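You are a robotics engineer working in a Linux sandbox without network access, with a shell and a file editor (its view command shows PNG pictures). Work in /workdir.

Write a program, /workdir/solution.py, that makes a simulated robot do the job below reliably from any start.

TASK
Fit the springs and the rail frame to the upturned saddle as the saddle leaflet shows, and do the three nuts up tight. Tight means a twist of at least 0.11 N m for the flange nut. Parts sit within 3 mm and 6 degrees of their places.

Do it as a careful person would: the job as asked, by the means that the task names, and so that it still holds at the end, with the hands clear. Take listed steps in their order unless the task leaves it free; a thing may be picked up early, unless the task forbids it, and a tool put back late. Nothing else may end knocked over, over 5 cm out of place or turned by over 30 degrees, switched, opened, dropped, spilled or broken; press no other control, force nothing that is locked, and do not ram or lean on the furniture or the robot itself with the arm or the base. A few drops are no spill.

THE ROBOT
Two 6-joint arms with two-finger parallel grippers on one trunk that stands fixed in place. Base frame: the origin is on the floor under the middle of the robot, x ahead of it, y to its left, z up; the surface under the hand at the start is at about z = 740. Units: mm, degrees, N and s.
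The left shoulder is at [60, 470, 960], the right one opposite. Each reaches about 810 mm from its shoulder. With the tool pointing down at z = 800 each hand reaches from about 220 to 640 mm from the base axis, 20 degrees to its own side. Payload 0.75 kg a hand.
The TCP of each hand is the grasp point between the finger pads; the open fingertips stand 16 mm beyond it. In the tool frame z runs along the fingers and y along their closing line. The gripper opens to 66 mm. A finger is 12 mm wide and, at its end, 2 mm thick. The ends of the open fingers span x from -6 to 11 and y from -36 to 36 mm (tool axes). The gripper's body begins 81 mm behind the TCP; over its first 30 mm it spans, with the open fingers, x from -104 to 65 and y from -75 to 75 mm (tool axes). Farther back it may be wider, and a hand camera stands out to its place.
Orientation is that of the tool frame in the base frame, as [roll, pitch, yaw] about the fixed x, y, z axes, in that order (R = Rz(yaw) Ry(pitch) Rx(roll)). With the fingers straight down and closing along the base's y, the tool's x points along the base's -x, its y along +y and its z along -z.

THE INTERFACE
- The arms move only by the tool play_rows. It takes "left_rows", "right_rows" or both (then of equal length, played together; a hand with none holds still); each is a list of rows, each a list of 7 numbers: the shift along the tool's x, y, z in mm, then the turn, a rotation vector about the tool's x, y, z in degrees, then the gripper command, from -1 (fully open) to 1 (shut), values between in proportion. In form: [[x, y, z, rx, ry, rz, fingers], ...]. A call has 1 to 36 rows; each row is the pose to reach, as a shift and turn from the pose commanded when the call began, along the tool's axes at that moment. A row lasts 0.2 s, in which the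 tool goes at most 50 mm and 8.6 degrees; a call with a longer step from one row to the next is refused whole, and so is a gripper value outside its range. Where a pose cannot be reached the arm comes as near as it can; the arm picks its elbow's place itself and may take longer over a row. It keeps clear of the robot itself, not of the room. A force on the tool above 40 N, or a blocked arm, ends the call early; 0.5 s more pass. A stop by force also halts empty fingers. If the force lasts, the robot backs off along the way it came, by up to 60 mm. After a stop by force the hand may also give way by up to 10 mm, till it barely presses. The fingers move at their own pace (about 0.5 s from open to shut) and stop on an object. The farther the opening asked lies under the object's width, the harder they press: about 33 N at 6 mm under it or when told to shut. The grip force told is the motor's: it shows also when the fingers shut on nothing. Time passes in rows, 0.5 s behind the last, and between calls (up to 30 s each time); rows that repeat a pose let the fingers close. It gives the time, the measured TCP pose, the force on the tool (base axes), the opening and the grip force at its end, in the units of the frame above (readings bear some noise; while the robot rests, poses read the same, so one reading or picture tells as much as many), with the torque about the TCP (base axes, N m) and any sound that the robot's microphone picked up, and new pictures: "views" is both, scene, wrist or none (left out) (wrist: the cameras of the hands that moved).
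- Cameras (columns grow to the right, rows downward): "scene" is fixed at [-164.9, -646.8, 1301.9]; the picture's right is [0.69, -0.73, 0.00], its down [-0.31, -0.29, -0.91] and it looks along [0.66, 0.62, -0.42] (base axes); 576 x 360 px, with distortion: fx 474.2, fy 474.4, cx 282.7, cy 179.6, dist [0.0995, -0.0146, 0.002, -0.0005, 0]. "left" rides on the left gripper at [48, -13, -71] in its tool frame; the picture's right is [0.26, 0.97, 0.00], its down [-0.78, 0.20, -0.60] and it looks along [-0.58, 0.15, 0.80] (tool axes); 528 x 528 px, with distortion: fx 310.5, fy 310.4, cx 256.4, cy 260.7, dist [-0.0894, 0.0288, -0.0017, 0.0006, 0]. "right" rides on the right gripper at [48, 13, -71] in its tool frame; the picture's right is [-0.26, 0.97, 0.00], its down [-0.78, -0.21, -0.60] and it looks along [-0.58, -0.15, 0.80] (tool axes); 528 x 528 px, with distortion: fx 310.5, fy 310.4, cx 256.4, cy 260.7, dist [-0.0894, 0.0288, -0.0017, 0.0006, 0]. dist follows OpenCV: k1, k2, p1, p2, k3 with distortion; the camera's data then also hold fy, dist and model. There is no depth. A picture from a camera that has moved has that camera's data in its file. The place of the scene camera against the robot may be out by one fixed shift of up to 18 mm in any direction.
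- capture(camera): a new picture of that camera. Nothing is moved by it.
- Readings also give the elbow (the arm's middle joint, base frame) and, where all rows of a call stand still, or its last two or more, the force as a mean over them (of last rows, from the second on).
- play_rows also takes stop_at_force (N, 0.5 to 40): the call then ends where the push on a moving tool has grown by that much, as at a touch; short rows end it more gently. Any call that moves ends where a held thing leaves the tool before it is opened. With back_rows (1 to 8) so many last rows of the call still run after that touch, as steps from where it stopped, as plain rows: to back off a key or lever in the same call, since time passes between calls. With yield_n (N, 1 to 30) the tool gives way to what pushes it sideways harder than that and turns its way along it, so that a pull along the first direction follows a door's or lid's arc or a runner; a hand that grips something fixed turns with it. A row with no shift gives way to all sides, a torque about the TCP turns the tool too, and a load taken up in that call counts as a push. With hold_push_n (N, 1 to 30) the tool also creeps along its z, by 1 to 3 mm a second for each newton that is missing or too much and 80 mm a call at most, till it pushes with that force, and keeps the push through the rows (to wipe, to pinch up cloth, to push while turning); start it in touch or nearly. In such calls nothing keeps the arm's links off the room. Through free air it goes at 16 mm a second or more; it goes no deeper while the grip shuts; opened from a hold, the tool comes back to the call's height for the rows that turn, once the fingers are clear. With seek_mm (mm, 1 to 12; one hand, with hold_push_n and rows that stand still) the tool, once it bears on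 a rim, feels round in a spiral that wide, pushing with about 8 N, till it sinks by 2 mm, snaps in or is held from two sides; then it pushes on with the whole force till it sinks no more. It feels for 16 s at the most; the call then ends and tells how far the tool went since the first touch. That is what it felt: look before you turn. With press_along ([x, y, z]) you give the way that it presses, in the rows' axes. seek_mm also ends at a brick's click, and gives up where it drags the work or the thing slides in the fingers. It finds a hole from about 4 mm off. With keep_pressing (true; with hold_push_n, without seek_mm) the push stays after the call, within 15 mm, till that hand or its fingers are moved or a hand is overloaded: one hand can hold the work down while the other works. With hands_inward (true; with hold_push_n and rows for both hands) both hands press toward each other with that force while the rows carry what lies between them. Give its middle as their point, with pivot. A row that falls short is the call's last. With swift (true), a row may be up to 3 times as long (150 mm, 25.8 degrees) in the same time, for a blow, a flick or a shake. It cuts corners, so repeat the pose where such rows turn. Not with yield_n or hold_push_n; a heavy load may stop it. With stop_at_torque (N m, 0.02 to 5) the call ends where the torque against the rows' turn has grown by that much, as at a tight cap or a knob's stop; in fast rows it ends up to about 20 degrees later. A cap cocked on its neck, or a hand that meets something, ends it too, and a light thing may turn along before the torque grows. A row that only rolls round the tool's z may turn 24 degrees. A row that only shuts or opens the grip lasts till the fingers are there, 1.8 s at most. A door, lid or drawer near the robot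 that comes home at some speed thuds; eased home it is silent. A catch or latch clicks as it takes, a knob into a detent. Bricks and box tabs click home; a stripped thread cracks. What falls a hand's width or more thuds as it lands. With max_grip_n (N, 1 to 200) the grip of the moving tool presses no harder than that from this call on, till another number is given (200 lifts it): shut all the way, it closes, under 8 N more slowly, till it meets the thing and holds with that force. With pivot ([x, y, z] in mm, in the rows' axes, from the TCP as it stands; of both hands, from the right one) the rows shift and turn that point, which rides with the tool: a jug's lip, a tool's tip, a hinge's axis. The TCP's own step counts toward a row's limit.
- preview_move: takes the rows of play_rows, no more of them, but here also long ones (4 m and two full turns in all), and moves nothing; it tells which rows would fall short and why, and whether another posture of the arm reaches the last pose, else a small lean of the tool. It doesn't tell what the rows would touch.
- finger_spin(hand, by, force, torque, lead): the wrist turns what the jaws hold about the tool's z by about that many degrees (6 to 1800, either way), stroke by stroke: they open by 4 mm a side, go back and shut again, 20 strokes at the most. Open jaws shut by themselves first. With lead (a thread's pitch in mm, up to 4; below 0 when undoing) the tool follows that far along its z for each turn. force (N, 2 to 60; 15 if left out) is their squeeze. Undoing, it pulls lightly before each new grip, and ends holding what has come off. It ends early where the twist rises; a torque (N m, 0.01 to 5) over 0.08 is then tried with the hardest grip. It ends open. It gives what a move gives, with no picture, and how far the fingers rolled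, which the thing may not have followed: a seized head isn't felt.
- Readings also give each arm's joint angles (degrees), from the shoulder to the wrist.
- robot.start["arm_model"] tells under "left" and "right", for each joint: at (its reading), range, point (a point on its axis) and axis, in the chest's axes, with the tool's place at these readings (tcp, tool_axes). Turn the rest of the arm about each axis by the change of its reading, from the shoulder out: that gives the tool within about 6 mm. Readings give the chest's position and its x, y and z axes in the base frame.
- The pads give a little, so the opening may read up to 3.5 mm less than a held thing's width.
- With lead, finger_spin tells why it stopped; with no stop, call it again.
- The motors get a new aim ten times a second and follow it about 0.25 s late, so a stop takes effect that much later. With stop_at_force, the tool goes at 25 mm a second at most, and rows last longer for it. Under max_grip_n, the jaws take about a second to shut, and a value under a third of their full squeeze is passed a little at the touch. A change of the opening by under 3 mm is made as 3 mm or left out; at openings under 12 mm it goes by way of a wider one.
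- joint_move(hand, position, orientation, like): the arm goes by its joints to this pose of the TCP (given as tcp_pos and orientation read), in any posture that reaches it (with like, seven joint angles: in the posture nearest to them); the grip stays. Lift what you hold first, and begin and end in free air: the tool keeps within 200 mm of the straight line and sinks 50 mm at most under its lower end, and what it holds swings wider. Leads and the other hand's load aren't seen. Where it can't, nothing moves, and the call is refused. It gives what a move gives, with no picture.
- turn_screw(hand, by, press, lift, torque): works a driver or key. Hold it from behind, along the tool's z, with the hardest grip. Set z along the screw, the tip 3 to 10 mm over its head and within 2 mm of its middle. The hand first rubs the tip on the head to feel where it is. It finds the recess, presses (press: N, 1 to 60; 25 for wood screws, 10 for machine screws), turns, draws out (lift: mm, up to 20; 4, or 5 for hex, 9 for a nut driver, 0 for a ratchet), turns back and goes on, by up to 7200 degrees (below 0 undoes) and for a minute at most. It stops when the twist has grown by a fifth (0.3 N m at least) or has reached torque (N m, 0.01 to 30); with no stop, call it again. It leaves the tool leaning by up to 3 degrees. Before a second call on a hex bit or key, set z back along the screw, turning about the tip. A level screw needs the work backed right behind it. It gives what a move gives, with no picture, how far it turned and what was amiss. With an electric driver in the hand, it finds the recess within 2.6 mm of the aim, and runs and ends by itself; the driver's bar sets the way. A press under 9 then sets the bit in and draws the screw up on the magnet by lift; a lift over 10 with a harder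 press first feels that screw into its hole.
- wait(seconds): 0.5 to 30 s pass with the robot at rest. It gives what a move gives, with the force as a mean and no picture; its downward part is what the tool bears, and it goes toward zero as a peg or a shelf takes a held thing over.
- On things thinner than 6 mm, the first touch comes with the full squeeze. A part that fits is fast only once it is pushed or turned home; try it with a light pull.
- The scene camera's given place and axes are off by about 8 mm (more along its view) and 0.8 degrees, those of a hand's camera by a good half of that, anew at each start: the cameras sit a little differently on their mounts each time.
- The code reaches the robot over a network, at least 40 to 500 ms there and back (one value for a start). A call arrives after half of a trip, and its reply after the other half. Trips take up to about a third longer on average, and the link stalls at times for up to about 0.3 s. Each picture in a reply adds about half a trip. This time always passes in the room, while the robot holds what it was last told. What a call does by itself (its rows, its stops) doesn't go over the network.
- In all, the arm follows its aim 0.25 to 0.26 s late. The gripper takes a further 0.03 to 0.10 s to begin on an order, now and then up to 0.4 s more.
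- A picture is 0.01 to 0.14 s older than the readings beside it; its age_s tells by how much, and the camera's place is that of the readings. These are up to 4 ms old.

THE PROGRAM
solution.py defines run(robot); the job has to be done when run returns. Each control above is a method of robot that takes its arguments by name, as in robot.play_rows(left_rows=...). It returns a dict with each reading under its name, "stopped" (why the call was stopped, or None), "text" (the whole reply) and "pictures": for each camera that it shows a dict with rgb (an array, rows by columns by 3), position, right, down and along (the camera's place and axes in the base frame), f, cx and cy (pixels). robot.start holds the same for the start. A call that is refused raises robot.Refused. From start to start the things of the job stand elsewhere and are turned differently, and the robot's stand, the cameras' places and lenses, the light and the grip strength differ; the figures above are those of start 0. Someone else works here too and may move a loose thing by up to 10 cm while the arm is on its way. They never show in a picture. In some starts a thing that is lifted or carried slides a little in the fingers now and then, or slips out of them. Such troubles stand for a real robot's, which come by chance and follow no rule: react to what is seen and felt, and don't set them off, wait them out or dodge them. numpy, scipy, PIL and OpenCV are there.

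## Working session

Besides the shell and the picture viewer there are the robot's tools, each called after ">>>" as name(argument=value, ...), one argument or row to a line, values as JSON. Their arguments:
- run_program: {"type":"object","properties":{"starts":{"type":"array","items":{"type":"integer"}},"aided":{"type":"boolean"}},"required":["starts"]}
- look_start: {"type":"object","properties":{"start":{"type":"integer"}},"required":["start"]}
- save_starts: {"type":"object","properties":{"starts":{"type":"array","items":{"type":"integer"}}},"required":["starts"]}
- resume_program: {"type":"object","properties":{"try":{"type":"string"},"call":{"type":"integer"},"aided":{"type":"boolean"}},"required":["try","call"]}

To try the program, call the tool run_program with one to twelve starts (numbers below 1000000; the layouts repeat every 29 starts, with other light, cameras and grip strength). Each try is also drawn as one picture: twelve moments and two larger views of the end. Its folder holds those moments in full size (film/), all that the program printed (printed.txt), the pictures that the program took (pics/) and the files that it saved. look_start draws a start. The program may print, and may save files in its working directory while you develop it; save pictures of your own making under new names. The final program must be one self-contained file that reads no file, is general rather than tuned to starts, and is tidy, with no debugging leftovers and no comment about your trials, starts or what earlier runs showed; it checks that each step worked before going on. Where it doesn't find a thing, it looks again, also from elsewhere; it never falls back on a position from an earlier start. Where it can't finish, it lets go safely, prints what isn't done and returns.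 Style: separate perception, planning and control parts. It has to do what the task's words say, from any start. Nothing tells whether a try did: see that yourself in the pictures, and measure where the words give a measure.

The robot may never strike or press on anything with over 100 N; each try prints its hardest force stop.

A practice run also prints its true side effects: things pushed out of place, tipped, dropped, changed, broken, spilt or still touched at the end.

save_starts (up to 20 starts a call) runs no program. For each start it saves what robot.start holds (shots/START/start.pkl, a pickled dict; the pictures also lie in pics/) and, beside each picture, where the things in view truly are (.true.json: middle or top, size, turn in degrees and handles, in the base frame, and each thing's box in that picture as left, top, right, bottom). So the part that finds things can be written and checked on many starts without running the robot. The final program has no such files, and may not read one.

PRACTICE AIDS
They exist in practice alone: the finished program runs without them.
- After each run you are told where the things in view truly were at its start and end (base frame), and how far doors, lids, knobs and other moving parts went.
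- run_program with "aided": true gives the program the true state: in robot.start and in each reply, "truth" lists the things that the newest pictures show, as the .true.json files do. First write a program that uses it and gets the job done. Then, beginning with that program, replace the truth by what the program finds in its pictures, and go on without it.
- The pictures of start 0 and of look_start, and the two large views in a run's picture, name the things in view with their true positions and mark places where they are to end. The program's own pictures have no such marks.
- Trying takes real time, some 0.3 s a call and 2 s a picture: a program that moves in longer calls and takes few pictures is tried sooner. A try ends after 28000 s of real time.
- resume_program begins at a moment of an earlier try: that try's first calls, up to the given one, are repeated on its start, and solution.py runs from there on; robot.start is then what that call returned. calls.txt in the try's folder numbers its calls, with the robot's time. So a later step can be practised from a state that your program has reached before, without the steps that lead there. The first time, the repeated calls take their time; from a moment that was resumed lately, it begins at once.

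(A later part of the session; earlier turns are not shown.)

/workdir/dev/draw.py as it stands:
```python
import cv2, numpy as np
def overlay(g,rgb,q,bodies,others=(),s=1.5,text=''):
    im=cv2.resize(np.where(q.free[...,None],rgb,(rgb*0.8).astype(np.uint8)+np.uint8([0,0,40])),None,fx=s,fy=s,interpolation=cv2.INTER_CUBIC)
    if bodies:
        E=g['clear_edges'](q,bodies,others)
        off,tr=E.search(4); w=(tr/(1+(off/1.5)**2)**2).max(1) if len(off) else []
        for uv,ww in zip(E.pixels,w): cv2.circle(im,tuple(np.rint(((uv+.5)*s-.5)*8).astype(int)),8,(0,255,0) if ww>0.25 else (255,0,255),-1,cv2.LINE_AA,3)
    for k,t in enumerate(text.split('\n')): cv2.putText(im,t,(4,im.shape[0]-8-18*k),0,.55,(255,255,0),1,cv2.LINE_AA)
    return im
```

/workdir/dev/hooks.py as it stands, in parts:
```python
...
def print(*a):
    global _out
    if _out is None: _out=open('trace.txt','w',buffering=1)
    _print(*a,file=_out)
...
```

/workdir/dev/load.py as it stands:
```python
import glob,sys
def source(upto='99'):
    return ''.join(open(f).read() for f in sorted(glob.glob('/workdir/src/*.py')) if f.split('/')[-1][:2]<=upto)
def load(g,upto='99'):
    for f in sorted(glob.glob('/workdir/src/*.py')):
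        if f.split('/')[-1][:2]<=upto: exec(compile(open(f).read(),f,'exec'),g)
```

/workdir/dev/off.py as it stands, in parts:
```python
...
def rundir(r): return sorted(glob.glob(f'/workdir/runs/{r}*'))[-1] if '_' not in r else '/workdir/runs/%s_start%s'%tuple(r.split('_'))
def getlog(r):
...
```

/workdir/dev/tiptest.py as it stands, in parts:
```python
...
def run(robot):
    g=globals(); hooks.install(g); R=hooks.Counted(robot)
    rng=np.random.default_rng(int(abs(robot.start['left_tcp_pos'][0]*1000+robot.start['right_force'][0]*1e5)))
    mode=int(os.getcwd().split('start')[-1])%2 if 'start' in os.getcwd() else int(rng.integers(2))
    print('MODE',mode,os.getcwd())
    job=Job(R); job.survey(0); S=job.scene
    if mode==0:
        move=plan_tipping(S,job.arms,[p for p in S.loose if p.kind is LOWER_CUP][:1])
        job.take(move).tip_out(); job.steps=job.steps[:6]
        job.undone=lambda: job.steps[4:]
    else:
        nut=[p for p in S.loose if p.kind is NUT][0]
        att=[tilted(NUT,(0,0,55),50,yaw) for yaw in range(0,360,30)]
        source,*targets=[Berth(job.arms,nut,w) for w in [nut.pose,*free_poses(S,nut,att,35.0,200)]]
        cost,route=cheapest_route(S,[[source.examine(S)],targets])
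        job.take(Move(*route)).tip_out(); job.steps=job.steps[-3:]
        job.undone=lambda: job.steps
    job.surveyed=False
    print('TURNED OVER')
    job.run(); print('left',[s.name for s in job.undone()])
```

>>> run_program(
  starts=[200,201,202,203,204,205],
  aided=true,
)

```text
start 200: the program crashed; ended at 98 s after 27 calls; force stops 0; side effects: none; picture: runs/030_start200/film.png
truly, at the start (base frame, mm): spring cup middle [385.0, 100.0, 761.0], turned -90.0 degrees; spring cup middle [385.0, 240.0, 757.0], turned -90.0 degrees; large coil spring middle [324.0, 303.0, 770.0], turned 155.0 degrees; spring cup middle [460.0, 100.0, 761.0], turned -90.0 degrees; spring cup middle [460.0, 240.0, 757.0], turned -90.0 degrees; large coil spring middle [608.0, -46.0, 779.0], turned 15.0 degrees; small nose spring middle [306.0, 52.0, 760.0], turned -86.0 degrees; rail frame middle [423.0, -394.0, 764.0], turned -107.0 degrees; cross brace middle [550.0, 195.0, 760.0], turned -90.0 degrees; flange nut middle [555.0, -267.0, 762.0], turned -90.0 degrees; flange nut middle [555.0, -329.0, 762.0], turned -90.0 degrees; flange nut middle [555.0, -391.0, 762.0], turned -90.0 degrees; saddle top middle [455.0, -85.0, 805.0], turned -90.0 degrees; saddle board middle [480.0, -90.0, 764.0], turned -90.0 degrees
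truly, at the end (base frame, mm): spring cup middle [586.0, 112.0, 753.0], turned -49.0 degrees; spring cup middle [385.0, 240.0, 757.0], turned -90.0 degrees; large coil spring middle [324.0, 303.0, 770.0], turned 155.0 degrees; spring cup middle [460.0, 100.0, 761.0], turned -90.0 degrees; spring cup middle [460.0, 240.0, 757.0], turned -90.0 degrees; large coil spring middle [608.0, -46.0, 779.0], turned 15.0 degrees; small nose spring middle [306.0, 52.0, 760.0], turned -86.0 degrees; rail frame middle [423.0, -394.0, 764.0], turned -107.0 degrees; cross brace middle [550.0, 195.0, 760.0], turned -90.0 degrees; flange nut middle [555.0, -267.0, 762.0], turned -90.0 degrees; flange nut middle [555.0, -329.0, 762.0], turned -90.0 degrees; flange nut middle [555.0, -391.0, 762.0], turned -90.0 degrees; folded orange t-shirt middle [775.0, 192.0, 771.0], turned -89.0 degrees; saddle top middle [455.0, -86.0, 805.0], turned -90.0 degrees; folded orange t-shirt middle [780.0, 198.0, 750.0], turned -91.0 degrees; saddle board middle [480.0, -90.0, 764.0], turned -90.0 degrees
c0 MODE 0 /workdir/runs/030_start200
c27 TURNED OVER
Traceback (most recent call last):
  File "solution.py", line 24, in run
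    job.run(); print('left',[s.name for s in job.undone()])
    ~~~~~~~^^
  File "/workdir/src/90_job.py", line 33, in run
    self.fit_next(setbacks)
    ~~~~~~~~~~~~~^^^^^^^^^^
  File "/workdir/dev/hooks.py", line 48, in w
    if before: before(s,*a,**k)
               ~~~~~~^^^^^^^^^^
  File "/workdir/dev/hooks.py", line 89, in before
    print(f'STEP {name}',s.steps[0].name if s.steps else len(s.slack_nuts),head()); checkpoint(g,s.arms[0].robot,s)
                                                                                    ~~~~~~~~~~^^^^^^^^^^^^^^^^^^^^^
  File "/workdir/dev/hooks.py", line 27, in checkpoint
    P(open(f'ck_{CALLS[0]}.pkl','wb')).dump(job)
    ~~~~~~~~~~~~~~~~~~~~~~~~~~~~~~~~~~~~~~~^^^^^
AttributeError: Can't get local object 'run.<locals>.<lambda>'

start 201: the program crashed; ended at 108 s after 27 calls; force stops 0; side effects: none; picture: runs/030_start201/film.png
truly, at the start (base frame, mm): spring cup middle [335.0, 50.0, 761.0], turned -90.0 degrees; spring cup middle [335.0, 190.0, 757.0], turned -90.0 degrees; large coil spring middle [567.0, 41.0, 779.0], turned -96.0 degrees; spring cup middle [410.0, 50.0, 761.0], turned -90.0 degrees; spring cup middle [410.0, 190.0, 757.0], turned -90.0 degrees; large coil spring middle [281.0, 38.0, 779.0], turned 95.0 degrees; small nose spring middle [368.0, 257.0, 760.0], turned 13.0 degrees; rail frame middle [344.0, -433.0, 764.0], turned -121.0 degrees; cross brace middle [500.0, 145.0, 760.0], turned -90.0 degrees; flange nut middle [505.0, -317.0, 762.0], turned -90.0 degrees; flange nut middle [505.0, -379.0, 762.0], turned -90.0 degrees; flange nut middle [505.0, -441.0, 762.0], turned -90.0 degrees; saddle top middle [405.0, -135.0, 805.0], turned -90.0 degrees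; saddle board middle [430.0, -140.0, 764.0], turned -90.0 degrees
truly, at the end (base frame, mm): spring cup middle [335.0, 50.0, 761.0], turned -90.0 degrees; spring cup middle [335.0, 190.0, 757.0], turned -90.0 degrees; large coil spring middle [567.0, 41.0, 779.0], turned -96.0 degrees; spring cup middle [410.0, 50.0, 761.0], turned -90.0 degrees; spring cup middle [410.0, 190.0, 757.0], turned -90.0 degrees; large coil spring middle [281.0, 38.0, 779.0], turned 94.0 degrees; small nose spring middle [368.0, 257.0, 760.0], turned 13.0 degrees; rail frame middle [344.0, -433.0, 764.0], turned -121.0 degrees; cross brace middle [500.0, 145.0, 760.0], turned -90.0 degrees; flange nut middle [505.0, -317.0, 762.0], turned -90.0 degrees; flange nut middle [319.0, -224.0, 754.0], turned 163.0 degrees; flange nut middle [505.0, -441.0, 762.0], turned -90.0 degrees; saddle board middle [430.0, -140.0, 764.0], turned -90.0 degrees; saddle top middle [405.0, -135.0, 805.0], turned -90.0 degrees; saddle leaflet middle [700.0, -415.0, 873.0], turned -90.0 degrees
c0 MODE 1 /workdir/runs/030_start201
c27 TURNED OVER
Traceback (most recent call last):
  File "solution.py", line 24, in run
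    job.run(); print('left',[s.name for s in job.undone()])
    ~~~~~~~^^
  File "/workdir/src/90_job.py", line 33, in run
    self.fit_next(setbacks)
    ~~~~~~~~~~~~~^^^^^^^^^^
  File "/workdir/dev/hooks.py", line 48, in w
    if before: before(s,*a,**k)
               ~~~~~~^^^^^^^^^^
  File "/workdir/dev/hooks.py", line 89, in before
    print(f'STEP {name}',s.steps[0].name if s.steps else len(s.slack_nuts),head()); checkpoint(g,s.arms[0].robot,s)
                                                                                    ~~~~~~~~~~^^^^^^^^^^^^^^^^^^^^^
  File "/workdir/dev/hooks.py", line 27, in checkpoint
    P(open(f'ck_{CALLS[0]}.pkl','wb')).dump(job)
    ~~~~~~~~~~~~~~~~~~~~~~~~~~~~~~~~~~~~~~~^^^^^
AttributeError: Can't get local object 'run.<locals>.<lambda>'

start 202: the program crashed; ended at 80 s after 24 calls; force stops 0; side effects: none; picture: runs/030_start202/film.png
truly, at the start (base frame, mm): spring cup middle [385.0, 100.0, 761.0], turned -90.0 degrees; spring cup middle [385.0, 240.0, 757.0], turned -90.0 degrees; large coil spring middle [307.0, 289.0, 774.0], turned 74.0 degrees; spring cup middle [460.0, 100.0, 761.0], turned -90.0 degrees; spring cup middle [460.0, 240.0, 757.0], turned -90.0 degrees; large coil spring middle [601.0, 124.0, 779.0], turned 167.0 degrees; small nose spring middle [332.0, 188.0, 769.0], turned -75.0 degrees; rail frame middle [411.0, -353.0, 764.0], turned -176.0 degrees; cross brace middle [550.0, 195.0, 760.0], turned -90.0 degrees; flange nut middle [555.0, -267.0, 762.0], turned -90.0 degrees; flange nut middle [555.0, -329.0, 762.0], turned -90.0 degrees; flange nut middle [555.0, -391.0, 762.0], turned -90.0 degrees; saddle top middle [455.0, -85.0, 805.0], turned -90.0 degrees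; saddle board middle [480.0, -90.0, 764.0], turned -90.0 degrees; saddle leaflet middle [750.0, -365.0, 873.0], turned -90.0 degrees; orange t-shirt middle [787.0, -35.0, 766.0], its own corners (two of the hem, then the upper outer ends) [[764.0, 20.0, 746.0], [811.0, -5.0, 742.0], [753.0, -44.0, 741.0], [933.0, -33.0, 747.0]], the middle of its top edge [825.0, -74.0, 742.0], 20% lying open
truly, at the end (base frame, mm): spring cup middle [458.0, 151.0, 753.0], turned -11.0 degrees; spring cup middle [385.0, 240.0, 757.0], turned -90.0 degrees; large coil spring middle [307.0, 289.0, 774.0], turned 74.0 degrees; spring cup middle [460.0, 100.0, 761.0], turned -90.0 degrees; spring cup middle [460.0, 240.0, 757.0], turned -90.0 degrees; large coil spring middle [601.0, 124.0, 779.0], turned 167.0 degrees; small nose spring middle [332.0, 188.0, 769.0], turned -75.0 degrees; rail frame middle [411.0, -353.0, 764.0], turned -176.0 degrees; cross brace middle [550.0, 195.0, 760.0], turned -90.0 degrees; flange nut middle [555.0, -267.0, 762.0], turned -90.0 degrees; flange nut middle [555.0, -329.0, 762.0], turned -90.0 degrees; flange nut middle [555.0, -391.0, 762.0], turned -90.0 degrees; saddle top middle [455.0, -85.0, 805.0], turned -90.0 degrees; saddle board middle [480.0, -90.0, 764.0], turned -90.0 degrees; folded orange t-shirt middle [775.0, 192.0, 771.0], turned -89.0 degrees; folded orange t-shirt middle [780.0, 198.0, 750.0], turned -91.0 degrees
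c0 MODE 0 /workdir/runs/030_start202
c24 TURNED OVER
Traceback (most recent call last):
  File "solution.py", line 24, in run
    job.run(); print('left',[s.name for s in job.undone()])
    ~~~~~~~^^
  File "/workdir/src/90_job.py", line 33, in run
    self.fit_next(setbacks)
    ~~~~~~~~~~~~~^^^^^^^^^^
  File "/workdir/dev/hooks.py", line 48, in w
    if before: before(s,*a,**k)
               ~~~~~~^^^^^^^^^^
  File "/workdir/dev/hooks.py", line 89, in before
    print(f'STEP {name}',s.steps[0].name if s.steps else len(s.slack_nuts),head()); checkpoint(g,s.arms[0].robot,s)
                                                                                    ~~~~~~~~~~^^^^^^^^^^^^^^^^^^^^^
  File "/workdir/dev/hooks.py", line 27, in checkpoint
    P(open(f'ck_{CALLS[0]}.pkl','wb')).dump(job)
    ~~~~~~~~~~~~~~~~~~~~~~~~~~~~~~~~~~~~~~~^^^^^
AttributeError: Can't get local object 'run.<locals>.<lambda>'

start 203: the program crashed; ended at 107 s after 29 calls; force stops 0; side effects: none; picture: runs/030_start203/film.png
truly, at the start (base frame, mm): spring cup middle [385.0, 200.0, 761.0], turned -90.0 degrees; spring cup middle [385.0, 340.0, 757.0], turned -90.0 degrees; large coil spring middle [301.0, 238.0, 770.0], turned 24.0 degrees; spring cup middle [460.0, 200.0, 761.0], turned -90.0 degrees; spring cup middle [460.0, 340.0, 757.0], turned -90.0 degrees; large coil spring middle [596.0, 147.0, 779.0], turned -131.0 degrees; small nose spring middle [609.0, -37.0, 769.0], turned -138.0 degrees; rail frame middle [400.0, -256.0, 764.0], turned 131.0 degrees; cross brace middle [550.0, 295.0, 760.0], turned -90.0 degrees; flange nut middle [555.0, -167.0, 762.0], turned -90.0 degrees; flange nut middle [555.0, -229.0, 762.0], turned -90.0 degrees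; flange nut middle [555.0, -291.0, 762.0], turned -90.0 degrees; saddle top middle [455.0, 15.0, 805.0], turned -90.0 degrees; saddle board middle [480.0, 10.0, 764.0], turned -90.0 degrees
truly, at the end (base frame, mm): large coil spring middle [301.0, 238.0, 770.0], turned 24.0 degrees; large coil spring middle [596.0, 147.0, 779.0], turned -131.0 degrees; small nose spring middle [609.0, -37.0, 769.0], turned -138.0 degrees; rail frame middle [400.0, -256.0, 764.0], turned 131.0 degrees; cross brace middle [550.0, 295.0, 760.0], turned -90.0 degrees; flange nut middle [440.0, -184.0, 754.0], turned -161.0 degrees; flange nut middle [555.0, -291.0, 762.0], turned -90.0 degrees; saddle board middle [480.0, 10.0, 764.0], turned -90.0 degrees; saddle top middle [455.0, 15.0, 805.0], turned -90.0 degrees; saddle leaflet middle [750.0, -265.0, 873.0], turned -90.0 degrees; cage nut middle [590.0, -515.0, 761.0], turned -90.0 degrees; dust shield middle [655.0, -515.0, 759.0], turned -90.0 degrees; dust shield middle [720.0, -515.0, 759.0], turned -90.0 degrees; orange t-shirt middle [787.0, 66.0, 766.0], its own corners (two of the hem, then the upper outer ends) [[764.0, 121.0, 746.0], [811.0, 95.0, 742.0], [753.0, 56.0, 741.0], [933.0, 67.0, 747.0]], the middle of its top edge [825.0, 26.0, 742.0], 20% lying open
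c0 MODE 1 /workdir/runs/030_start203
c29 TURNED OVER
Traceback (most recent call last):
  File "solution.py", line 24, in run
    job.run(); print('left',[s.name for s in job.undone()])
    ~~~~~~~^^
  File "/workdir/src/90_job.py", line 33, in run
    self.fit_next(setbacks)
    ~~~~~~~~~~~~~^^^^^^^^^^
  File "/workdir/dev/hooks.py", line 48, in w
    if before: before(s,*a,**k)
               ~~~~~~^^^^^^^^^^
  File "/workdir/dev/hooks.py", line 89, in before
    print(f'STEP {name}',s.steps[0].name if s.steps else len(s.slack_nuts),head()); checkpoint(g,s.arms[0].robot,s)
                                                                                    ~~~~~~~~~~^^^^^^^^^^^^^^^^^^^^^
  File "/workdir/dev/hooks.py", line 27, in checkpoint
    P(open(f'ck_{CALLS[0]}.pkl','wb')).dump(job)
    ~~~~~~~~~~~~~~~~~~~~~~~~~~~~~~~~~~~~~~~^^^^^
AttributeError: Can't get local object 'run.<locals>.<lambda>'

start 204: the program crashed; ended at 117 s after 30 calls; force stops 0; side effects: none; picture: runs/030_start204/film.png
truly, at the start (base frame, mm): spring cup middle [385.0, 100.0, 761.0], turned -90.0 degrees; spring cup middle [385.0, 240.0, 757.0], turned -90.0 degrees; large coil spring middle [307.0, -73.0, 770.0], turned -26.0 degrees; spring cup middle [460.0, 100.0, 761.0], turned -90.0 degrees; spring cup middle [460.0, 240.0, 757.0], turned -90.0 degrees; large coil spring middle [499.0, 168.0, 779.0], turned 99.0 degrees; small nose spring middle [308.0, 179.0, 760.0], turned 61.0 degrees; rail frame middle [365.0, -362.0, 763.0], turned -75.0 degrees; cross brace middle [550.0, 195.0, 760.0], turned -90.0 degrees; flange nut middle [555.0, -267.0, 762.0], turned -90.0 degrees; flange nut middle [555.0, -329.0, 762.0], turned -90.0 degrees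; flange nut middle [555.0, -391.0, 762.0], turned -90.0 degrees; saddle top middle [455.0, -85.0, 805.0], turned -90.0 degrees; saddle board middle [480.0, -90.0, 764.0], turned -90.0 degrees
truly, at the end (base frame, mm): spring cup middle [503.0, -446.0, 753.0], turned -164.0 degrees; spring cup middle [385.0, 240.0, 757.0], turned -90.0 degrees; large coil spring middle [307.0, -73.0, 770.0], turned -26.0 degrees; spring cup middle [460.0, 100.0, 761.0], turned -90.0 degrees; spring cup middle [460.0, 240.0, 757.0], turned -90.0 degrees; large coil spring middle [499.0, 168.0, 779.0], turned 99.0 degrees; small nose spring middle [308.0, 179.0, 760.0], turned 61.0 degrees; rail frame middle [365.0, -362.0, 763.0], turned -75.0 degrees; cross brace middle [550.0, 195.0, 760.0], turned -90.0 degrees; flange nut middle [555.0, -267.0, 762.0], turned -90.0 degrees; flange nut middle [555.0, -329.0, 762.0], turned -90.0 degrees; flange nut middle [555.0, -391.0, 762.0], turned -90.0 degrees; cage nut middle [590.0, -615.0, 761.0], turned -90.0 degrees; dust shield middle [655.0, -615.0, 759.0], turned -90.0 degrees; saddle leaflet middle [750.0, -365.0, 873.0], turned -90.0 degrees; cage nut middle [590.0, -680.0, 761.0], turned -90.0 degrees
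c0 MODE 0 /workdir/runs/030_start204
c30 TURNED OVER
Traceback (most recent call last):
  File "solution.py", line 24, in run
    job.run(); print('left',[s.name for s in job.undone()])
    ~~~~~~~^^
  File "/workdir/src/90_job.py", line 33, in run
    self.fit_next(setbacks)
    ~~~~~~~~~~~~~^^^^^^^^^^
  File "/workdir/dev/hooks.py", line 48, in w
    if before: before(s,*a,**k)
               ~~~~~~^^^^^^^^^^
  File "/workdir/dev/hooks.py", line 89, in before
    print(f'STEP {name}',s.steps[0].name if s.steps else len(s.slack_nuts),head()); checkpoint(g,s.arms[0].robot,s)
                                                                                    ~~~~~~~~~~^^^^^^^^^^^^^^^^^^^^^
  File "/workdir/dev/hooks.py", line 27, in checkpoint
    P(open(f'ck_{CALLS[0]}.pkl','wb')).dump(job)
    ~~~~~~~~~~~~~~~~~~~~~~~~~~~~~~~~~~~~~~~^^^^^
AttributeError: Can't get local object 'run.<locals>.<lambda>'

start 205: the program crashed; ended at 78 s after 24 calls; force stops 0; side effects: none; picture: runs/030_start205/film.png
truly, at the start (base frame, mm): spring cup middle [385.0, 100.0, 761.0], turned -90.0 degrees; spring cup middle [385.0, 240.0, 757.0], turned -90.0 degrees; large coil spring middle [310.0, 68.0, 770.0], turned -90.0 degrees; spring cup middle [460.0, 100.0, 761.0], turned -90.0 degrees; spring cup middle [460.0, 240.0, 757.0], turned -90.0 degrees; large coil spring middle [460.0, 170.0, 779.0], turned -90.0 degrees; small nose spring middle [348.0, 297.0, 760.0], turned 52.0 degrees; rail frame middle [393.0, -383.0, 764.0], turned -86.0 degrees; cross brace middle [550.0, 195.0, 760.0], turned -90.0 degrees; flange nut middle [555.0, -267.0, 762.0], turned -90.0 degrees; flange nut middle [555.0, -329.0, 762.0], turned -90.0 degrees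; flange nut middle [555.0, -391.0, 762.0], turned -90.0 degrees; saddle top middle [455.0, -85.0, 805.0], turned -90.0 degrees; saddle board middle [480.0, -90.0, 764.0], turned -90.0 degrees
truly, at the end (base frame, mm): spring cup middle [385.0, 100.0, 761.0], turned -90.0 degrees; spring cup middle [385.0, 240.0, 757.0], turned -90.0 degrees; large coil spring middle [310.0, 68.0, 770.0], turned -90.0 degrees; spring cup middle [460.0, 100.0, 761.0], turned -90.0 degrees; spring cup middle [460.0, 240.0, 757.0], turned -90.0 degrees; large coil spring middle [460.0, 170.0, 779.0], turned -90.0 degrees; small nose spring middle [348.0, 297.0, 760.0], turned 52.0 degrees; rail frame middle [393.0, -383.0, 764.0], turned -86.0 degrees; cross brace middle [550.0, 195.0, 760.0], turned -90.0 degrees; flange nut middle [555.0, -267.0, 762.0], turned -90.0 degrees; flange nut middle [466.0, -374.0, 754.0], turned -141.0 degrees; flange nut middle [555.0, -391.0, 762.0], turned -90.0 degrees; saddle leaflet middle [750.0, -365.0, 873.0], turned -90.0 degrees; dust shield middle [655.0, -615.0, 759.0], turned -90.0 degrees; saddle board middle [480.0, -90.0, 764.0], turned -90.0 degrees; dust shield middle [720.0, -615.0, 759.0], turned -90.0 degrees
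c0 MODE 1 /workdir/runs/030_start205
c24 TURNED OVER
Traceback (most recent call last):
  File "solution.py", line 24, in run
    job.run(); print('left',[s.name for s in job.undone()])
    ~~~~~~~^^
  File "/workdir/src/90_job.py", line 33, in run
    self.fit_next(setbacks)
    ~~~~~~~~~~~~~^^^^^^^^^^
  File "/workdir/dev/hooks.py", line 48, in w
    if before: before(s,*a,**k)
               ~~~~~~^^^^^^^^^^
  File "/workdir/dev/hooks.py", line 89, in before
    print(f'STEP {name}',s.steps[0].name if s.steps else len(s.slack_nuts),head()); checkpoint(g,s.arms[0].robot,s)
                                                                                    ~~~~~~~~~~^^^^^^^^^^^^^^^^^^^^^
  File "/workdir/dev/hooks.py", line 27, in checkpoint
    P(open(f'ck_{CALLS[0]}.pkl','wb')).dump(job)
    ~~~~~~~~~~~~~~~~~~~~~~~~~~~~~~~~~~~~~~~^^^^^
AttributeError: Can't get local object 'run.<locals>.<lambda>'
```

```bash
cd /workdir && cat > /tmp/v.py <<'EOF'
import sys; sys.path.insert(0,'/workdir/dev')
from off import *
for k in range(200,206):
    L=getlog(f'030_{k}'); 
    print(k,[l.strip()[:170] for l in open(rundir(f'030_{k}')+'/trace.txt') if l.startswith('PLAN')])
print(open(rundir('030_200')+'/trace.txt').read()[-5500:])
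EOF
python3 /tmp/v.py; ls runs/030_start200; sed -i "s/g=globals(); hooks.install(g); R=hooks.Counted(robot)/g=globals(); hooks.checkpoint=lambda *a: None; hooks.install(g); R=hooks.Counted(robot)/" dev/tiptest.py; cp dev/tiptest.py solution.py
```

```text
200 ['PLAN lower spring cup left cost 1.6+3.2 pitch 40->72 yaw 30->10 from [-94.7 190.0 8.0] to [124.1 204.7 41.7]']
201 ['PLAN flange nut right cost 0.0+0.1 pitch 0->50 yaw 30->-90 from [75.5 -239.1 8.0] to [-108.0 -97.8 51.5]']
202 ['PLAN lower spring cup left cost 1.6+3.2 pitch 40->72 yaw 30->50 from [-95.0 189.9 8.0] to [-9.3 258.2 41.7]']
203 ['PLAN flange nut right cost 0.0+0.2 pitch 0->50 yaw 30->-60 from [75.2 -239.1 8.0] to [-38.1 -200.4 51.5]']
204 ['PLAN lower spring cup right cost 2.4+3.1 pitch 40->72 yaw -165->90 from [-94.7 189.9 8.0] to [24.0 -335.8 41.7]']
205 ['PLAN flange nut right cost 0.0+0.1 pitch 5->45 yaw 30->-30 from [75.5 -239.5 8.0] to [-3.6 -286.9 51.5]']
 c11 t26 rt30 tip [-148.9 -95.1 213.6] err [1.5 -0.4 -1.6 -0.3 0.0 0.0] q [48 -66 78 -4 84 -0] F [6 6 1] tw -0.01 op 66.0
  see#11 right share 0.68 n 672 d [-1.7 1.2 0.4 0.2 0.3 0.1] |u| 1.4 sd [0.48 0.50 0.45] saddle [0.5 0.1 0.0]
  r c12 t29 rt33 tip [12.2 -86.8 203.6] err [-2.1 0.5 -0.4 -0.1 0.1 0.1] q [35 -47 50 -4 82 0] F [-5 -3 -3] tw -0.01 op 66.0
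  see#12 right share 0.70 n 365 d [0.3 -2.3 -0.8 -0.2 -0.1 -0.2] |u| 1.5 sd [0.49 0.49 0.41] saddle [0.5 0.0 0.0]
  r c13 t32 rt37 tip [26.0 -253.5 214.6] err [0.0 0.1 -0.7 -0.0 0.0 -0.1] q [17 -52 57 -4 91 0] F [3 1 0] tw -0.01 op 66.0
  see#13 right share 0.73 n 228 d [-0.9 -0.3 -0.5 0.1 0.1 -0.0] |u| 0.7 sd [0.71 0.85 0.31] saddle [0.5 0.1 -0.0]
  r c14 t36 rt41 tip [-144.5 -313.9 214.8] err [-0.4 -1.2 -0.7 -0.1 0.1 -0.1] q [16 -86 103 -4 78 -0] F [-2 -1 -2] tw 0.02 op 66.0
  see#14 right share 0.78 n 160 d [-0.7 0.6 0.1 0.1 0.1 0.0] |u| 0.5 sd [1.03 0.78 1.09] saddle [0.5 0.1 -0.0]
  SIGHTED rail frame far 1 r[-53 -292 29]t9:0.68 r[-21 -6 52]t6:0.10 r[-112 -300 27]t8:0.09 r[-186 384 29]t15:0.07
  FOUND rail frame [-54.0 -293.9 16.5] [-9 2 -17]
  SIGHTED large spring far 2 l[128 45 30]t0:0.58 l[-154 387 25]t14:0.50 l[133 42 20]t90:0.41 l[-150 396 11]t90:0.17 l[-161 386 11]t90:0.09
  FOUND large spring [127.5 44.7 0.0] [-0 0 0]
  SIGHTED lower spring cup far 4 l[-95 190 12]t0:0.95 u[-95 330 8]t0:0.78 l[-20 190 12]t0:0.81 u[-20 330 8]t0:0.76 l[-145 397 -4]t0:0.42 u[-226 -214 -1]t5:0.29 l[-225 -173 12]t3:0.16
  FOUND lower spring cup [-94.7 190.0 8.0] [0 -0 -0]
  FOUND upper spring cup [-94.8 330.0 4.0] [-0 0 0]
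  FOUND lower spring cup [-19.6 189.9 8.0] [0 -0 -0]
  FOUND upper spring cup [-19.7 330.1 4.0] [-0 0 0]
  SIGHTED cross brace far 1 c[71 286 11]t0:0.90 c[71 311 11]t1:0.53 c[71 254 11]t1:0.47 c[-227 -219 4]t0:0.22
  FOUND cross brace [70.9 285.6 9.0] [0 -0 90]
  SIGHTED nose spring far 1 n[-174 142 11]t0:0.66 n[-154 385 11]t0:0.34 n[-176 143 3]t90:0.33 n[-148 406 11]t6:0.33
  FOUND nose spring [-173.8 141.6 -9.0] [0 -0 -0]
  SIGHTED flange nut far 3 f[75 -301 14]t0:0.62 f[76 -239 14]t0:0.59 f[75 -177 14]t0:0.56
  FOUND flange nut [75.4 -301.2 8.0] [0 0 -3]
  FOUND flange nut [75.5 -239.2 8.0] [-0 -0 -3]
  FOUND flange nut [75.4 -177.3 8.0] [-0 -0 4]
  l c15 t60 rt106 tip [-155.5 421.0 115.1] err [0.1 -0.4 0.9 -0.0 -0.0 0.1] q [-21 -81 119 -15 50 71] F [3 -1 1] tw -0.06 op 66.0
  see#15 left share 0.65 n 1492 d [-1.2 0.5 1.3 -0.0 0.3 -0.1] |u| 1.5 sd [0.29 0.25 0.37] saddle [0.3 0.3 -0.0]
  l c16 t64 rt110 tip [-163.7 393.1 119.6] err [-1.2 0.6 -0.2 0.2 0.2 -0.3] q [-32 -74 109 -2 62 -2] F [-3 2 -2] tw -0.01 op 66.0
  see#16 left share 0.73 n 581 d [-0.4 0.7 0.1 0.1 -0.0 0.1] |u| 0.8 sd [0.31 0.36 0.56] saddle [0.3 0.4 -0.0]
  l c17 t68 rt114 tip [-185.8 373.5 113.9] err [-0.3 0.1 -0.2 -0.2 -0.1 -0.2] q [-43 -81 119 10 49 -76] F [1 -1 -3] tw -0.02 op 66.0
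  see#17 left share 0.80 n 143 d [-1.1 1.1 0.4 0.1 0.1 -0.2] |u| 1.2 sd [0.55 0.76 0.73] saddle [0.3 0.4 -0.0]
  SIGHTED large spring near 1 l[-156 394 21]t0:0.54 l[-151 392 11]t90:0.45 l[-151 392 11]t90:0.45 l[-152 392 11]t90:0.45
  FOUND large spring [-156.4 393.7 -9.0] [0 -0 0]
PLAN lower spring cup left cost 1.6+3.2 pitch 40->72 yaw 30->10 from [-94.7 190.0 8.0] to [124.1 204.7 41.7]
  l c18 t76 rt124 tip [-94.6 191.4 63.6] err [-0.1 1.6 0.9 0.3 0.2 0.2] q [-32 -28 54 -38 88 -56] F [-9 5 -0] tw -0.02 op 66.0
  see#18 left share 0.82 n 327 d [-0.8 0.2 -1.7 -0.1 -0.0 -0.0] |u| 1.5 sd [0.37 0.26 0.13] saddle [0.4 0.1 0.1]
    fit(pin_down) #18 share 0.95 n 78 d [0.1 0.0 0.5 0.0 0.8 0.0] at [-94.7 190.0 8.5] tilt [0.8 -0.0]
    fit(_resight) #18 share 0.92 n 79 d [-0.1 -0.0 0.0 0.0 0.0 0.0] at [-94.7 190.0 8.0] tilt [-0.0 -0.0]
  l c19 t78 rt127 tip [-94.3 190.0 23.2] err [0.4 -0.1 1.2 0.1 -0.2 -0.3] q [-33 -23 53 -38 85 -54] F [-6 4 0] tw -0.01 op 54.0
  see#19 left share 0.79 n 225 d [-0.1 -0.0 0.1 0.0 0.1 0.0] |u| 0.7 sd [0.21 0.19 0.10] saddle [0.5 0.1 0.0]
    fit(pin_down) #19 share 0.91 n 80 d [0.0 -0.0 0.5 -0.0 0.7 0.0] at [-94.7 190.0 8.5] tilt [0.7 0.0]
    fit(_resight) #19 share 0.82 n 80 d [-0.1 -0.0 0.0 0.0 0.0 0.0] at [-94.8 190.0 8.0] tilt [-0.0 -0.0]
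  l c20 t80 rt129 tip [-93.4 189.7 8.0] err [1.3 -0.3 -0.0 0.0 -0.2 -0.0] q [-33 -22 52 -38 83 -53] F [7 -4 -2] tw 0.02 op 54.0
  set_opening 0 c21 t82 rt131 -> 40.8 gf 28.2
  l c22 t84 rt135 tip [-94.0 189.8 37.1] err [-0.5 0.1 -1.2 -0.1 0.0 0.1] q [-33 -25 53 -38 85 -55] F [2 -2 -2] tw 0.02 op 40.8
  see#22 left share 0.84 n 149 d [0.1 -0.0 0.3 0.0 -0.0 -0.1] |u| 0.6 sd [0.27 0.23 0.16] saddle [0.5 0.1 0.0]
    fit(_find_in_hand) #22 share 0.87 n 63 d [-0.1 0.1 0.3 -0.5 0.9 -0.0] at [-94.8 189.4 37.5] tilt [0.8 0.6]
    fit(_find_in_hand) #22 share 0.87 n 63 d [-0.1 0.1 0.3 -0.6 0.9 -0.1] at [-94.8 189.4 37.5] tilt [0.9 0.7]
    IN HAND hold [0.8 0.1 0.4 -0.0 1.1 -0.2]
  tip_out []
  l c23 t91 rt143 tip [123.2 204.1 73.3] err [-0.8 -0.6 0.6 -0.2 0.2 0.1] q [-48 -22 59 93 56 -127] F [-2 1 0] tw 0.07 op 40.8
  l c24 t93 rt146 tip [123.5 205.2 43.0] err [-0.4 0.7 0.4 -0.3 0.1 -0.0] q [-47 -18 58 95 57 -130] F [0 0 -1] tw -0.01 op 40.8
  _let_go []
  l c25 t94 rt147 tip [123.6 205.2 43.1] err [0.1 -0.0 0.1 0.0 -0.0 0.0] q [-47 -18 58 95 57 -130] F [1 -1 -3] tw 0.00 op 40.8
  set_opening 54 c26 t96 rt149 -> 53.8 gf 0.1
  l c27 t98 rt150 tip [123.4 205.8 86.2] err [0.0 0.2 -1.5 -0.0 0.0 0.0] q [-47 -24 60 92 56 -126] F [7 -8 -4] tw 0.03 op 53.8
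SAY c27 t98 rt150 TURNED OVER
STEP fit lower spring cup on the far stud c27 t98 rt150

calls.txt
ck_27.pkl
film
film.png
log.pkl
pics
printed.txt
solution.py
source.py
trace.txt
```

>>> run_program(
  starts=[200,201,202,203,204,205],
  aided=true,
)

```text
start 200: the program ran to its end; ended at 315 s after 94 calls; force stops 0; side effects: none; picture: runs/031_start200/film.png
truly, at the start (base frame, mm): spring cup middle [385.0, 100.0, 761.0], turned -90.0 degrees; spring cup middle [385.0, 240.0, 757.0], turned -90.0 degrees; large coil spring middle [324.0, 303.0, 770.0], turned 155.0 degrees; spring cup middle [460.0, 100.0, 761.0], turned -90.0 degrees; spring cup middle [460.0, 240.0, 757.0], turned -90.0 degrees; large coil spring middle [608.0, -46.0, 779.0], turned 15.0 degrees; small nose spring middle [306.0, 52.0, 760.0], turned -86.0 degrees; rail frame middle [423.0, -394.0, 764.0], turned -107.0 degrees; cross brace middle [550.0, 195.0, 760.0], turned -90.0 degrees; flange nut middle [555.0, -267.0, 762.0], turned -90.0 degrees; flange nut middle [555.0, -329.0, 762.0], turned -90.0 degrees; flange nut middle [555.0, -391.0, 762.0], turned -90.0 degrees; saddle top middle [455.0, -85.0, 805.0], turned -90.0 degrees; saddle board middle [480.0, -90.0, 764.0], turned -90.0 degrees
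truly, at the end (base frame, mm): spring cup middle [394.0, -10.0, 776.0], turned -133.0 degrees; spring cup middle [385.0, 240.0, 757.0], turned -90.0 degrees; large coil spring middle [324.0, 303.0, 770.0], turned 155.0 degrees; spring cup middle [514.0, -8.0, 776.0], turned -14.0 degrees; spring cup middle [460.0, 240.0, 757.0], turned -90.0 degrees; large coil spring middle [608.0, -46.0, 779.0], turned 15.0 degrees; small nose spring middle [306.0, 52.0, 760.0], turned -86.0 degrees; rail frame middle [423.0, -394.0, 764.0], turned -107.0 degrees; cross brace middle [548.0, 196.0, 760.0], turned -86.0 degrees; flange nut middle [555.0, -267.0, 762.0], turned -90.0 degrees; flange nut middle [555.0, -329.0, 762.0], turned -90.0 degrees; flange nut middle [555.0, -391.0, 762.0], turned -90.0 degrees; cage nut middle [590.0, -615.0, 761.0], turned -90.0 degrees; saddle board middle [480.0, -90.0, 764.0], turned -90.0 degrees; saddle top middle [455.0, -84.0, 805.0], turned -90.0 degrees; saddle leaflet middle [750.0, -365.0, 873.0], turned -90.0 degrees
c0 MODE 0 /workdir/runs/031_start200
c25 TURNED OVER
c94 left []

start 201: the program ran to its end; ended at 266 s after 82 calls; force stops 0; side effects: none; picture: runs/031_start201/film.png
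truly, at the start (base frame, mm): spring cup middle [335.0, 50.0, 761.0], turned -90.0 degrees; spring cup middle [335.0, 190.0, 757.0], turned -90.0 degrees; large coil spring middle [567.0, 41.0, 779.0], turned -96.0 degrees; spring cup middle [410.0, 50.0, 761.0], turned -90.0 degrees; spring cup middle [410.0, 190.0, 757.0], turned -90.0 degrees; large coil spring middle [281.0, 38.0, 779.0], turned 95.0 degrees; small nose spring middle [368.0, 257.0, 760.0], turned 13.0 degrees; rail frame middle [344.0, -433.0, 764.0], turned -121.0 degrees; cross brace middle [500.0, 145.0, 760.0], turned -90.0 degrees; flange nut middle [505.0, -317.0, 762.0], turned -90.0 degrees; flange nut middle [505.0, -379.0, 762.0], turned -90.0 degrees; flange nut middle [505.0, -441.0, 762.0], turned -90.0 degrees; saddle top middle [405.0, -135.0, 805.0], turned -90.0 degrees; saddle board middle [430.0, -140.0, 764.0], turned -90.0 degrees
truly, at the end (base frame, mm): spring cup middle [335.0, 50.0, 761.0], turned -90.0 degrees; spring cup middle [335.0, 190.0, 757.0], turned -90.0 degrees; large coil spring middle [567.0, 41.0, 779.0], turned -96.0 degrees; spring cup middle [410.0, 50.0, 761.0], turned -90.0 degrees; spring cup middle [410.0, 190.0, 757.0], turned -90.0 degrees; large coil spring middle [281.0, 38.0, 779.0], turned 94.0 degrees; small nose spring middle [368.0, 257.0, 760.0], turned 13.0 degrees; rail frame middle [344.0, -433.0, 764.0], turned -121.0 degrees; cross brace middle [500.0, 145.0, 760.0], turned -90.0 degrees; flange nut middle [344.0, -61.0, 859.0], turned -61.0 degrees; flange nut middle [464.0, -61.0, 859.0], turned -75.0 degrees; flange nut middle [404.0, -231.0, 829.0], turned -150.0 degrees; saddle board middle [430.0, -140.0, 764.0], turned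 -90.0 degrees; saddle top middle [404.0, -137.0, 805.0], turned -90.0 degrees; saddle leaflet middle [700.0, -415.0, 873.0], turned -90.0 degrees; cage nut middle [540.0, -665.0, 761.0], turned -90.0 degrees
c0 MODE 1 /workdir/runs/031_start201
c25 TURNED OVER
c82 left []

start 202: the program ran to its end; ended at 295 s after 92 calls; force stops 0; side effects: none; picture: runs/031_start202/film.png
truly, at the start (base frame, mm): spring cup middle [385.0, 100.0, 761.0], turned -90.0 degrees; spring cup middle [385.0, 240.0, 757.0], turned -90.0 degrees; large coil spring middle [307.0, 289.0, 774.0], turned 74.0 degrees; spring cup middle [460.0, 100.0, 761.0], turned -90.0 degrees; spring cup middle [460.0, 240.0, 757.0], turned -90.0 degrees; large coil spring middle [601.0, 124.0, 779.0], turned 167.0 degrees; small nose spring middle [332.0, 188.0, 769.0], turned -75.0 degrees; rail frame middle [411.0, -353.0, 764.0], turned -176.0 degrees; cross brace middle [550.0, 195.0, 760.0], turned -90.0 degrees; flange nut middle [555.0, -267.0, 762.0], turned -90.0 degrees; flange nut middle [555.0, -329.0, 762.0], turned -90.0 degrees; flange nut middle [555.0, -391.0, 762.0], turned -90.0 degrees; saddle top middle [455.0, -85.0, 805.0], turned -90.0 degrees; saddle board middle [480.0, -90.0, 764.0], turned -90.0 degrees; saddle leaflet middle [750.0, -365.0, 873.0], turned -90.0 degrees; orange t-shirt middle [787.0, -35.0, 766.0], its own corners (two of the hem, then the upper outer ends) [[764.0, 20.0, 746.0], [811.0, -5.0, 742.0], [753.0, -44.0, 741.0], [933.0, -33.0, 747.0]], the middle of its top edge [825.0, -74.0, 742.0], 20% lying open
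truly, at the end (base frame, mm): spring cup middle [394.0, -9.0, 776.0], turned -103.0 degrees; spring cup middle [385.0, 240.0, 757.0], turned -90.0 degrees; large coil spring middle [307.0, 289.0, 774.0], turned 74.0 degrees; spring cup middle [514.0, -9.0, 776.0], turned -14.0 degrees; large coil spring middle [601.0, 124.0, 779.0], turned 167.0 degrees; small nose spring middle [332.0, 188.0, 769.0], turned -75.0 degrees; rail frame middle [411.0, -353.0, 764.0], turned -176.0 degrees; cross brace middle [550.0, 195.0, 760.0], turned -90.0 degrees; flange nut middle [555.0, -267.0, 762.0], turned -90.0 degrees; flange nut middle [555.0, -329.0, 762.0], turned -90.0 degrees; flange nut middle [555.0, -391.0, 762.0], turned -90.0 degrees; saddle board middle [480.0, -90.0, 764.0], turned -90.0 degrees; saddle top middle [455.0, -85.0, 805.0], turned -90.0 degrees; saddle leaflet middle [750.0, -365.0, 873.0], turned -90.0 degrees
c0 MODE 0 /workdir/runs/031_start202
c24 TURNED OVER
c92 left []

start 203: the program ran to its end; ended at 292 s after 104 calls; force stops 0; side effects: none; picture: runs/031_start203/film.png
truly, at the start (base frame, mm): spring cup middle [385.0, 200.0, 761.0], turned -90.0 degrees; spring cup middle [385.0, 340.0, 757.0], turned -90.0 degrees; large coil spring middle [301.0, 238.0, 770.0], turned 24.0 degrees; spring cup middle [460.0, 200.0, 761.0], turned -90.0 degrees; spring cup middle [460.0, 340.0, 757.0], turned -90.0 degrees; large coil spring middle [596.0, 147.0, 779.0], turned -131.0 degrees; small nose spring middle [609.0, -37.0, 769.0], turned -138.0 degrees; rail frame middle [400.0, -256.0, 764.0], turned 131.0 degrees; cross brace middle [550.0, 295.0, 760.0], turned -90.0 degrees; flange nut middle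 [555.0, -167.0, 762.0], turned -90.0 degrees; flange nut middle [555.0, -229.0, 762.0], turned -90.0 degrees; flange nut middle [555.0, -291.0, 762.0], turned -90.0 degrees; saddle top middle [455.0, 15.0, 805.0], turned -90.0 degrees; saddle board middle [480.0, 10.0, 764.0], turned -90.0 degrees
truly, at the end (base frame, mm): spring cup middle [385.0, 200.0, 761.0], turned -90.0 degrees; spring cup middle [385.0, 340.0, 757.0], turned -90.0 degrees; large coil spring middle [301.0, 238.0, 770.0], turned 24.0 degrees; spring cup middle [460.0, 340.0, 757.0], turned -90.0 degrees; large coil spring middle [596.0, 147.0, 779.0], turned -131.0 degrees; small nose spring middle [609.0, -37.0, 769.0], turned -138.0 degrees; rail frame middle [400.0, -257.0, 764.0], turned 131.0 degrees; flange nut middle [454.0, -81.0, 829.0], turned -134.0 degrees; flange nut middle [514.0, 89.0, 859.0], turned -105.0 degrees; cage nut middle [590.0, -515.0, 761.0], turned -90.0 degrees; saddle top middle [454.0, 14.0, 805.0], turned -90.0 degrees
c0 MODE 1 /workdir/runs/031_start203
c29 TURNED OVER
c104 left []

start 204: the program ran to its end; ended at 368 s after 106 calls; force stops 0; side effects: none; picture: runs/031_start204/film.png
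truly, at the start (base frame, mm): spring cup middle [385.0, 100.0, 761.0], turned -90.0 degrees; spring cup middle [385.0, 240.0, 757.0], turned -90.0 degrees; large coil spring middle [307.0, -73.0, 770.0], turned -26.0 degrees; spring cup middle [460.0, 100.0, 761.0], turned -90.0 degrees; spring cup middle [460.0, 240.0, 757.0], turned -90.0 degrees; large coil spring middle [499.0, 168.0, 779.0], turned 99.0 degrees; small nose spring middle [308.0, 179.0, 760.0], turned 61.0 degrees; rail frame middle [365.0, -362.0, 763.0], turned -75.0 degrees; cross brace middle [550.0, 195.0, 760.0], turned -90.0 degrees; flange nut middle [555.0, -267.0, 762.0], turned -90.0 degrees; flange nut middle [555.0, -329.0, 762.0], turned -90.0 degrees; flange nut middle [555.0, -391.0, 762.0], turned -90.0 degrees; saddle top middle [455.0, -85.0, 805.0], turned -90.0 degrees; saddle board middle [480.0, -90.0, 764.0], turned -90.0 degrees
truly, at the end (base frame, mm): spring cup middle [394.0, -9.0, 776.0], turned -88.0 degrees; spring cup middle [385.0, 240.0, 757.0], turned -90.0 degrees; large coil spring middle [307.0, -73.0, 770.0], turned -26.0 degrees; spring cup middle [513.0, -8.0, 776.0], turned -104.0 degrees; spring cup middle [460.0, 240.0, 757.0], turned -90.0 degrees; large coil spring middle [499.0, 168.0, 779.0], turned 99.0 degrees; small nose spring middle [308.0, 179.0, 760.0], turned 61.0 degrees; rail frame middle [365.0, -362.0, 763.0], turned -75.0 degrees; cross brace middle [550.0, 195.0, 760.0], turned -90.0 degrees; flange nut middle [555.0, -267.0, 762.0], turned -90.0 degrees; flange nut middle [555.0, -329.0, 762.0], turned -90.0 degrees; flange nut middle [555.0, -391.0, 762.0], turned -90.0 degrees; saddle board middle [480.0, -90.0, 764.0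], turned -90.0 degrees; saddle top middle [455.0, -84.0, 805.0], turned -89.0 degrees
c0 MODE 0 /workdir/runs/031_start204
c35 TURNED OVER
c106 left []

start 205: the program ran to its end; ended at 217 s after 79 calls; force stops 0; side effects: none; picture: runs/031_start205/film.png
truly, at the start (base frame, mm): spring cup middle [385.0, 100.0, 761.0], turned -90.0 degrees; spring cup middle [385.0, 240.0, 757.0], turned -90.0 degrees; large coil spring middle [310.0, 68.0, 770.0], turned -90.0 degrees; spring cup middle [460.0, 100.0, 761.0], turned -90.0 degrees; spring cup middle [460.0, 240.0, 757.0], turned -90.0 degrees; large coil spring middle [460.0, 170.0, 779.0], turned -90.0 degrees; small nose spring middle [348.0, 297.0, 760.0], turned 52.0 degrees; rail frame middle [393.0, -383.0, 764.0], turned -86.0 degrees; cross brace middle [550.0, 195.0, 760.0], turned -90.0 degrees; flange nut middle [555.0, -267.0, 762.0], turned -90.0 degrees; flange nut middle [555.0, -329.0, 762.0], turned -90.0 degrees; flange nut middle [555.0, -391.0, 762.0], turned -90.0 degrees; saddle top middle [455.0, -85.0, 805.0], turned -90.0 degrees; saddle board middle [480.0, -90.0, 764.0], turned -90.0 degrees
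truly, at the end (base frame, mm): spring cup middle [385.0, 100.0, 761.0], turned -90.0 degrees; spring cup middle [385.0, 240.0, 757.0], turned -90.0 degrees; large coil spring middle [310.0, 68.0, 770.0], turned -90.0 degrees; spring cup middle [460.0, 100.0, 761.0], turned -90.0 degrees; spring cup middle [460.0, 240.0, 757.0], turned -90.0 degrees; large coil spring middle [460.0, 170.0, 779.0], turned -90.0 degrees; small nose spring middle [348.0, 297.0, 760.0], turned 52.0 degrees; rail frame middle [393.0, -383.0, 764.0], turned -86.0 degrees; cross brace middle [550.0, 195.0, 760.0], turned -90.0 degrees; flange nut middle [514.0, -12.0, 859.0], turned -16.0 degrees; flange nut middle [394.0, -11.0, 859.0], turned -60.0 degrees; flange nut middle [453.0, -181.0, 829.0], turned -150.0 degrees; saddle board middle [480.0, -90.0, 764.0], turned -90.0 degrees; saddle top middle [454.0, -87.0, 805.0], turned -90.0 degrees
c0 MODE 1 /workdir/runs/031_start205
c25 TURNED OVER
c79 left []
```

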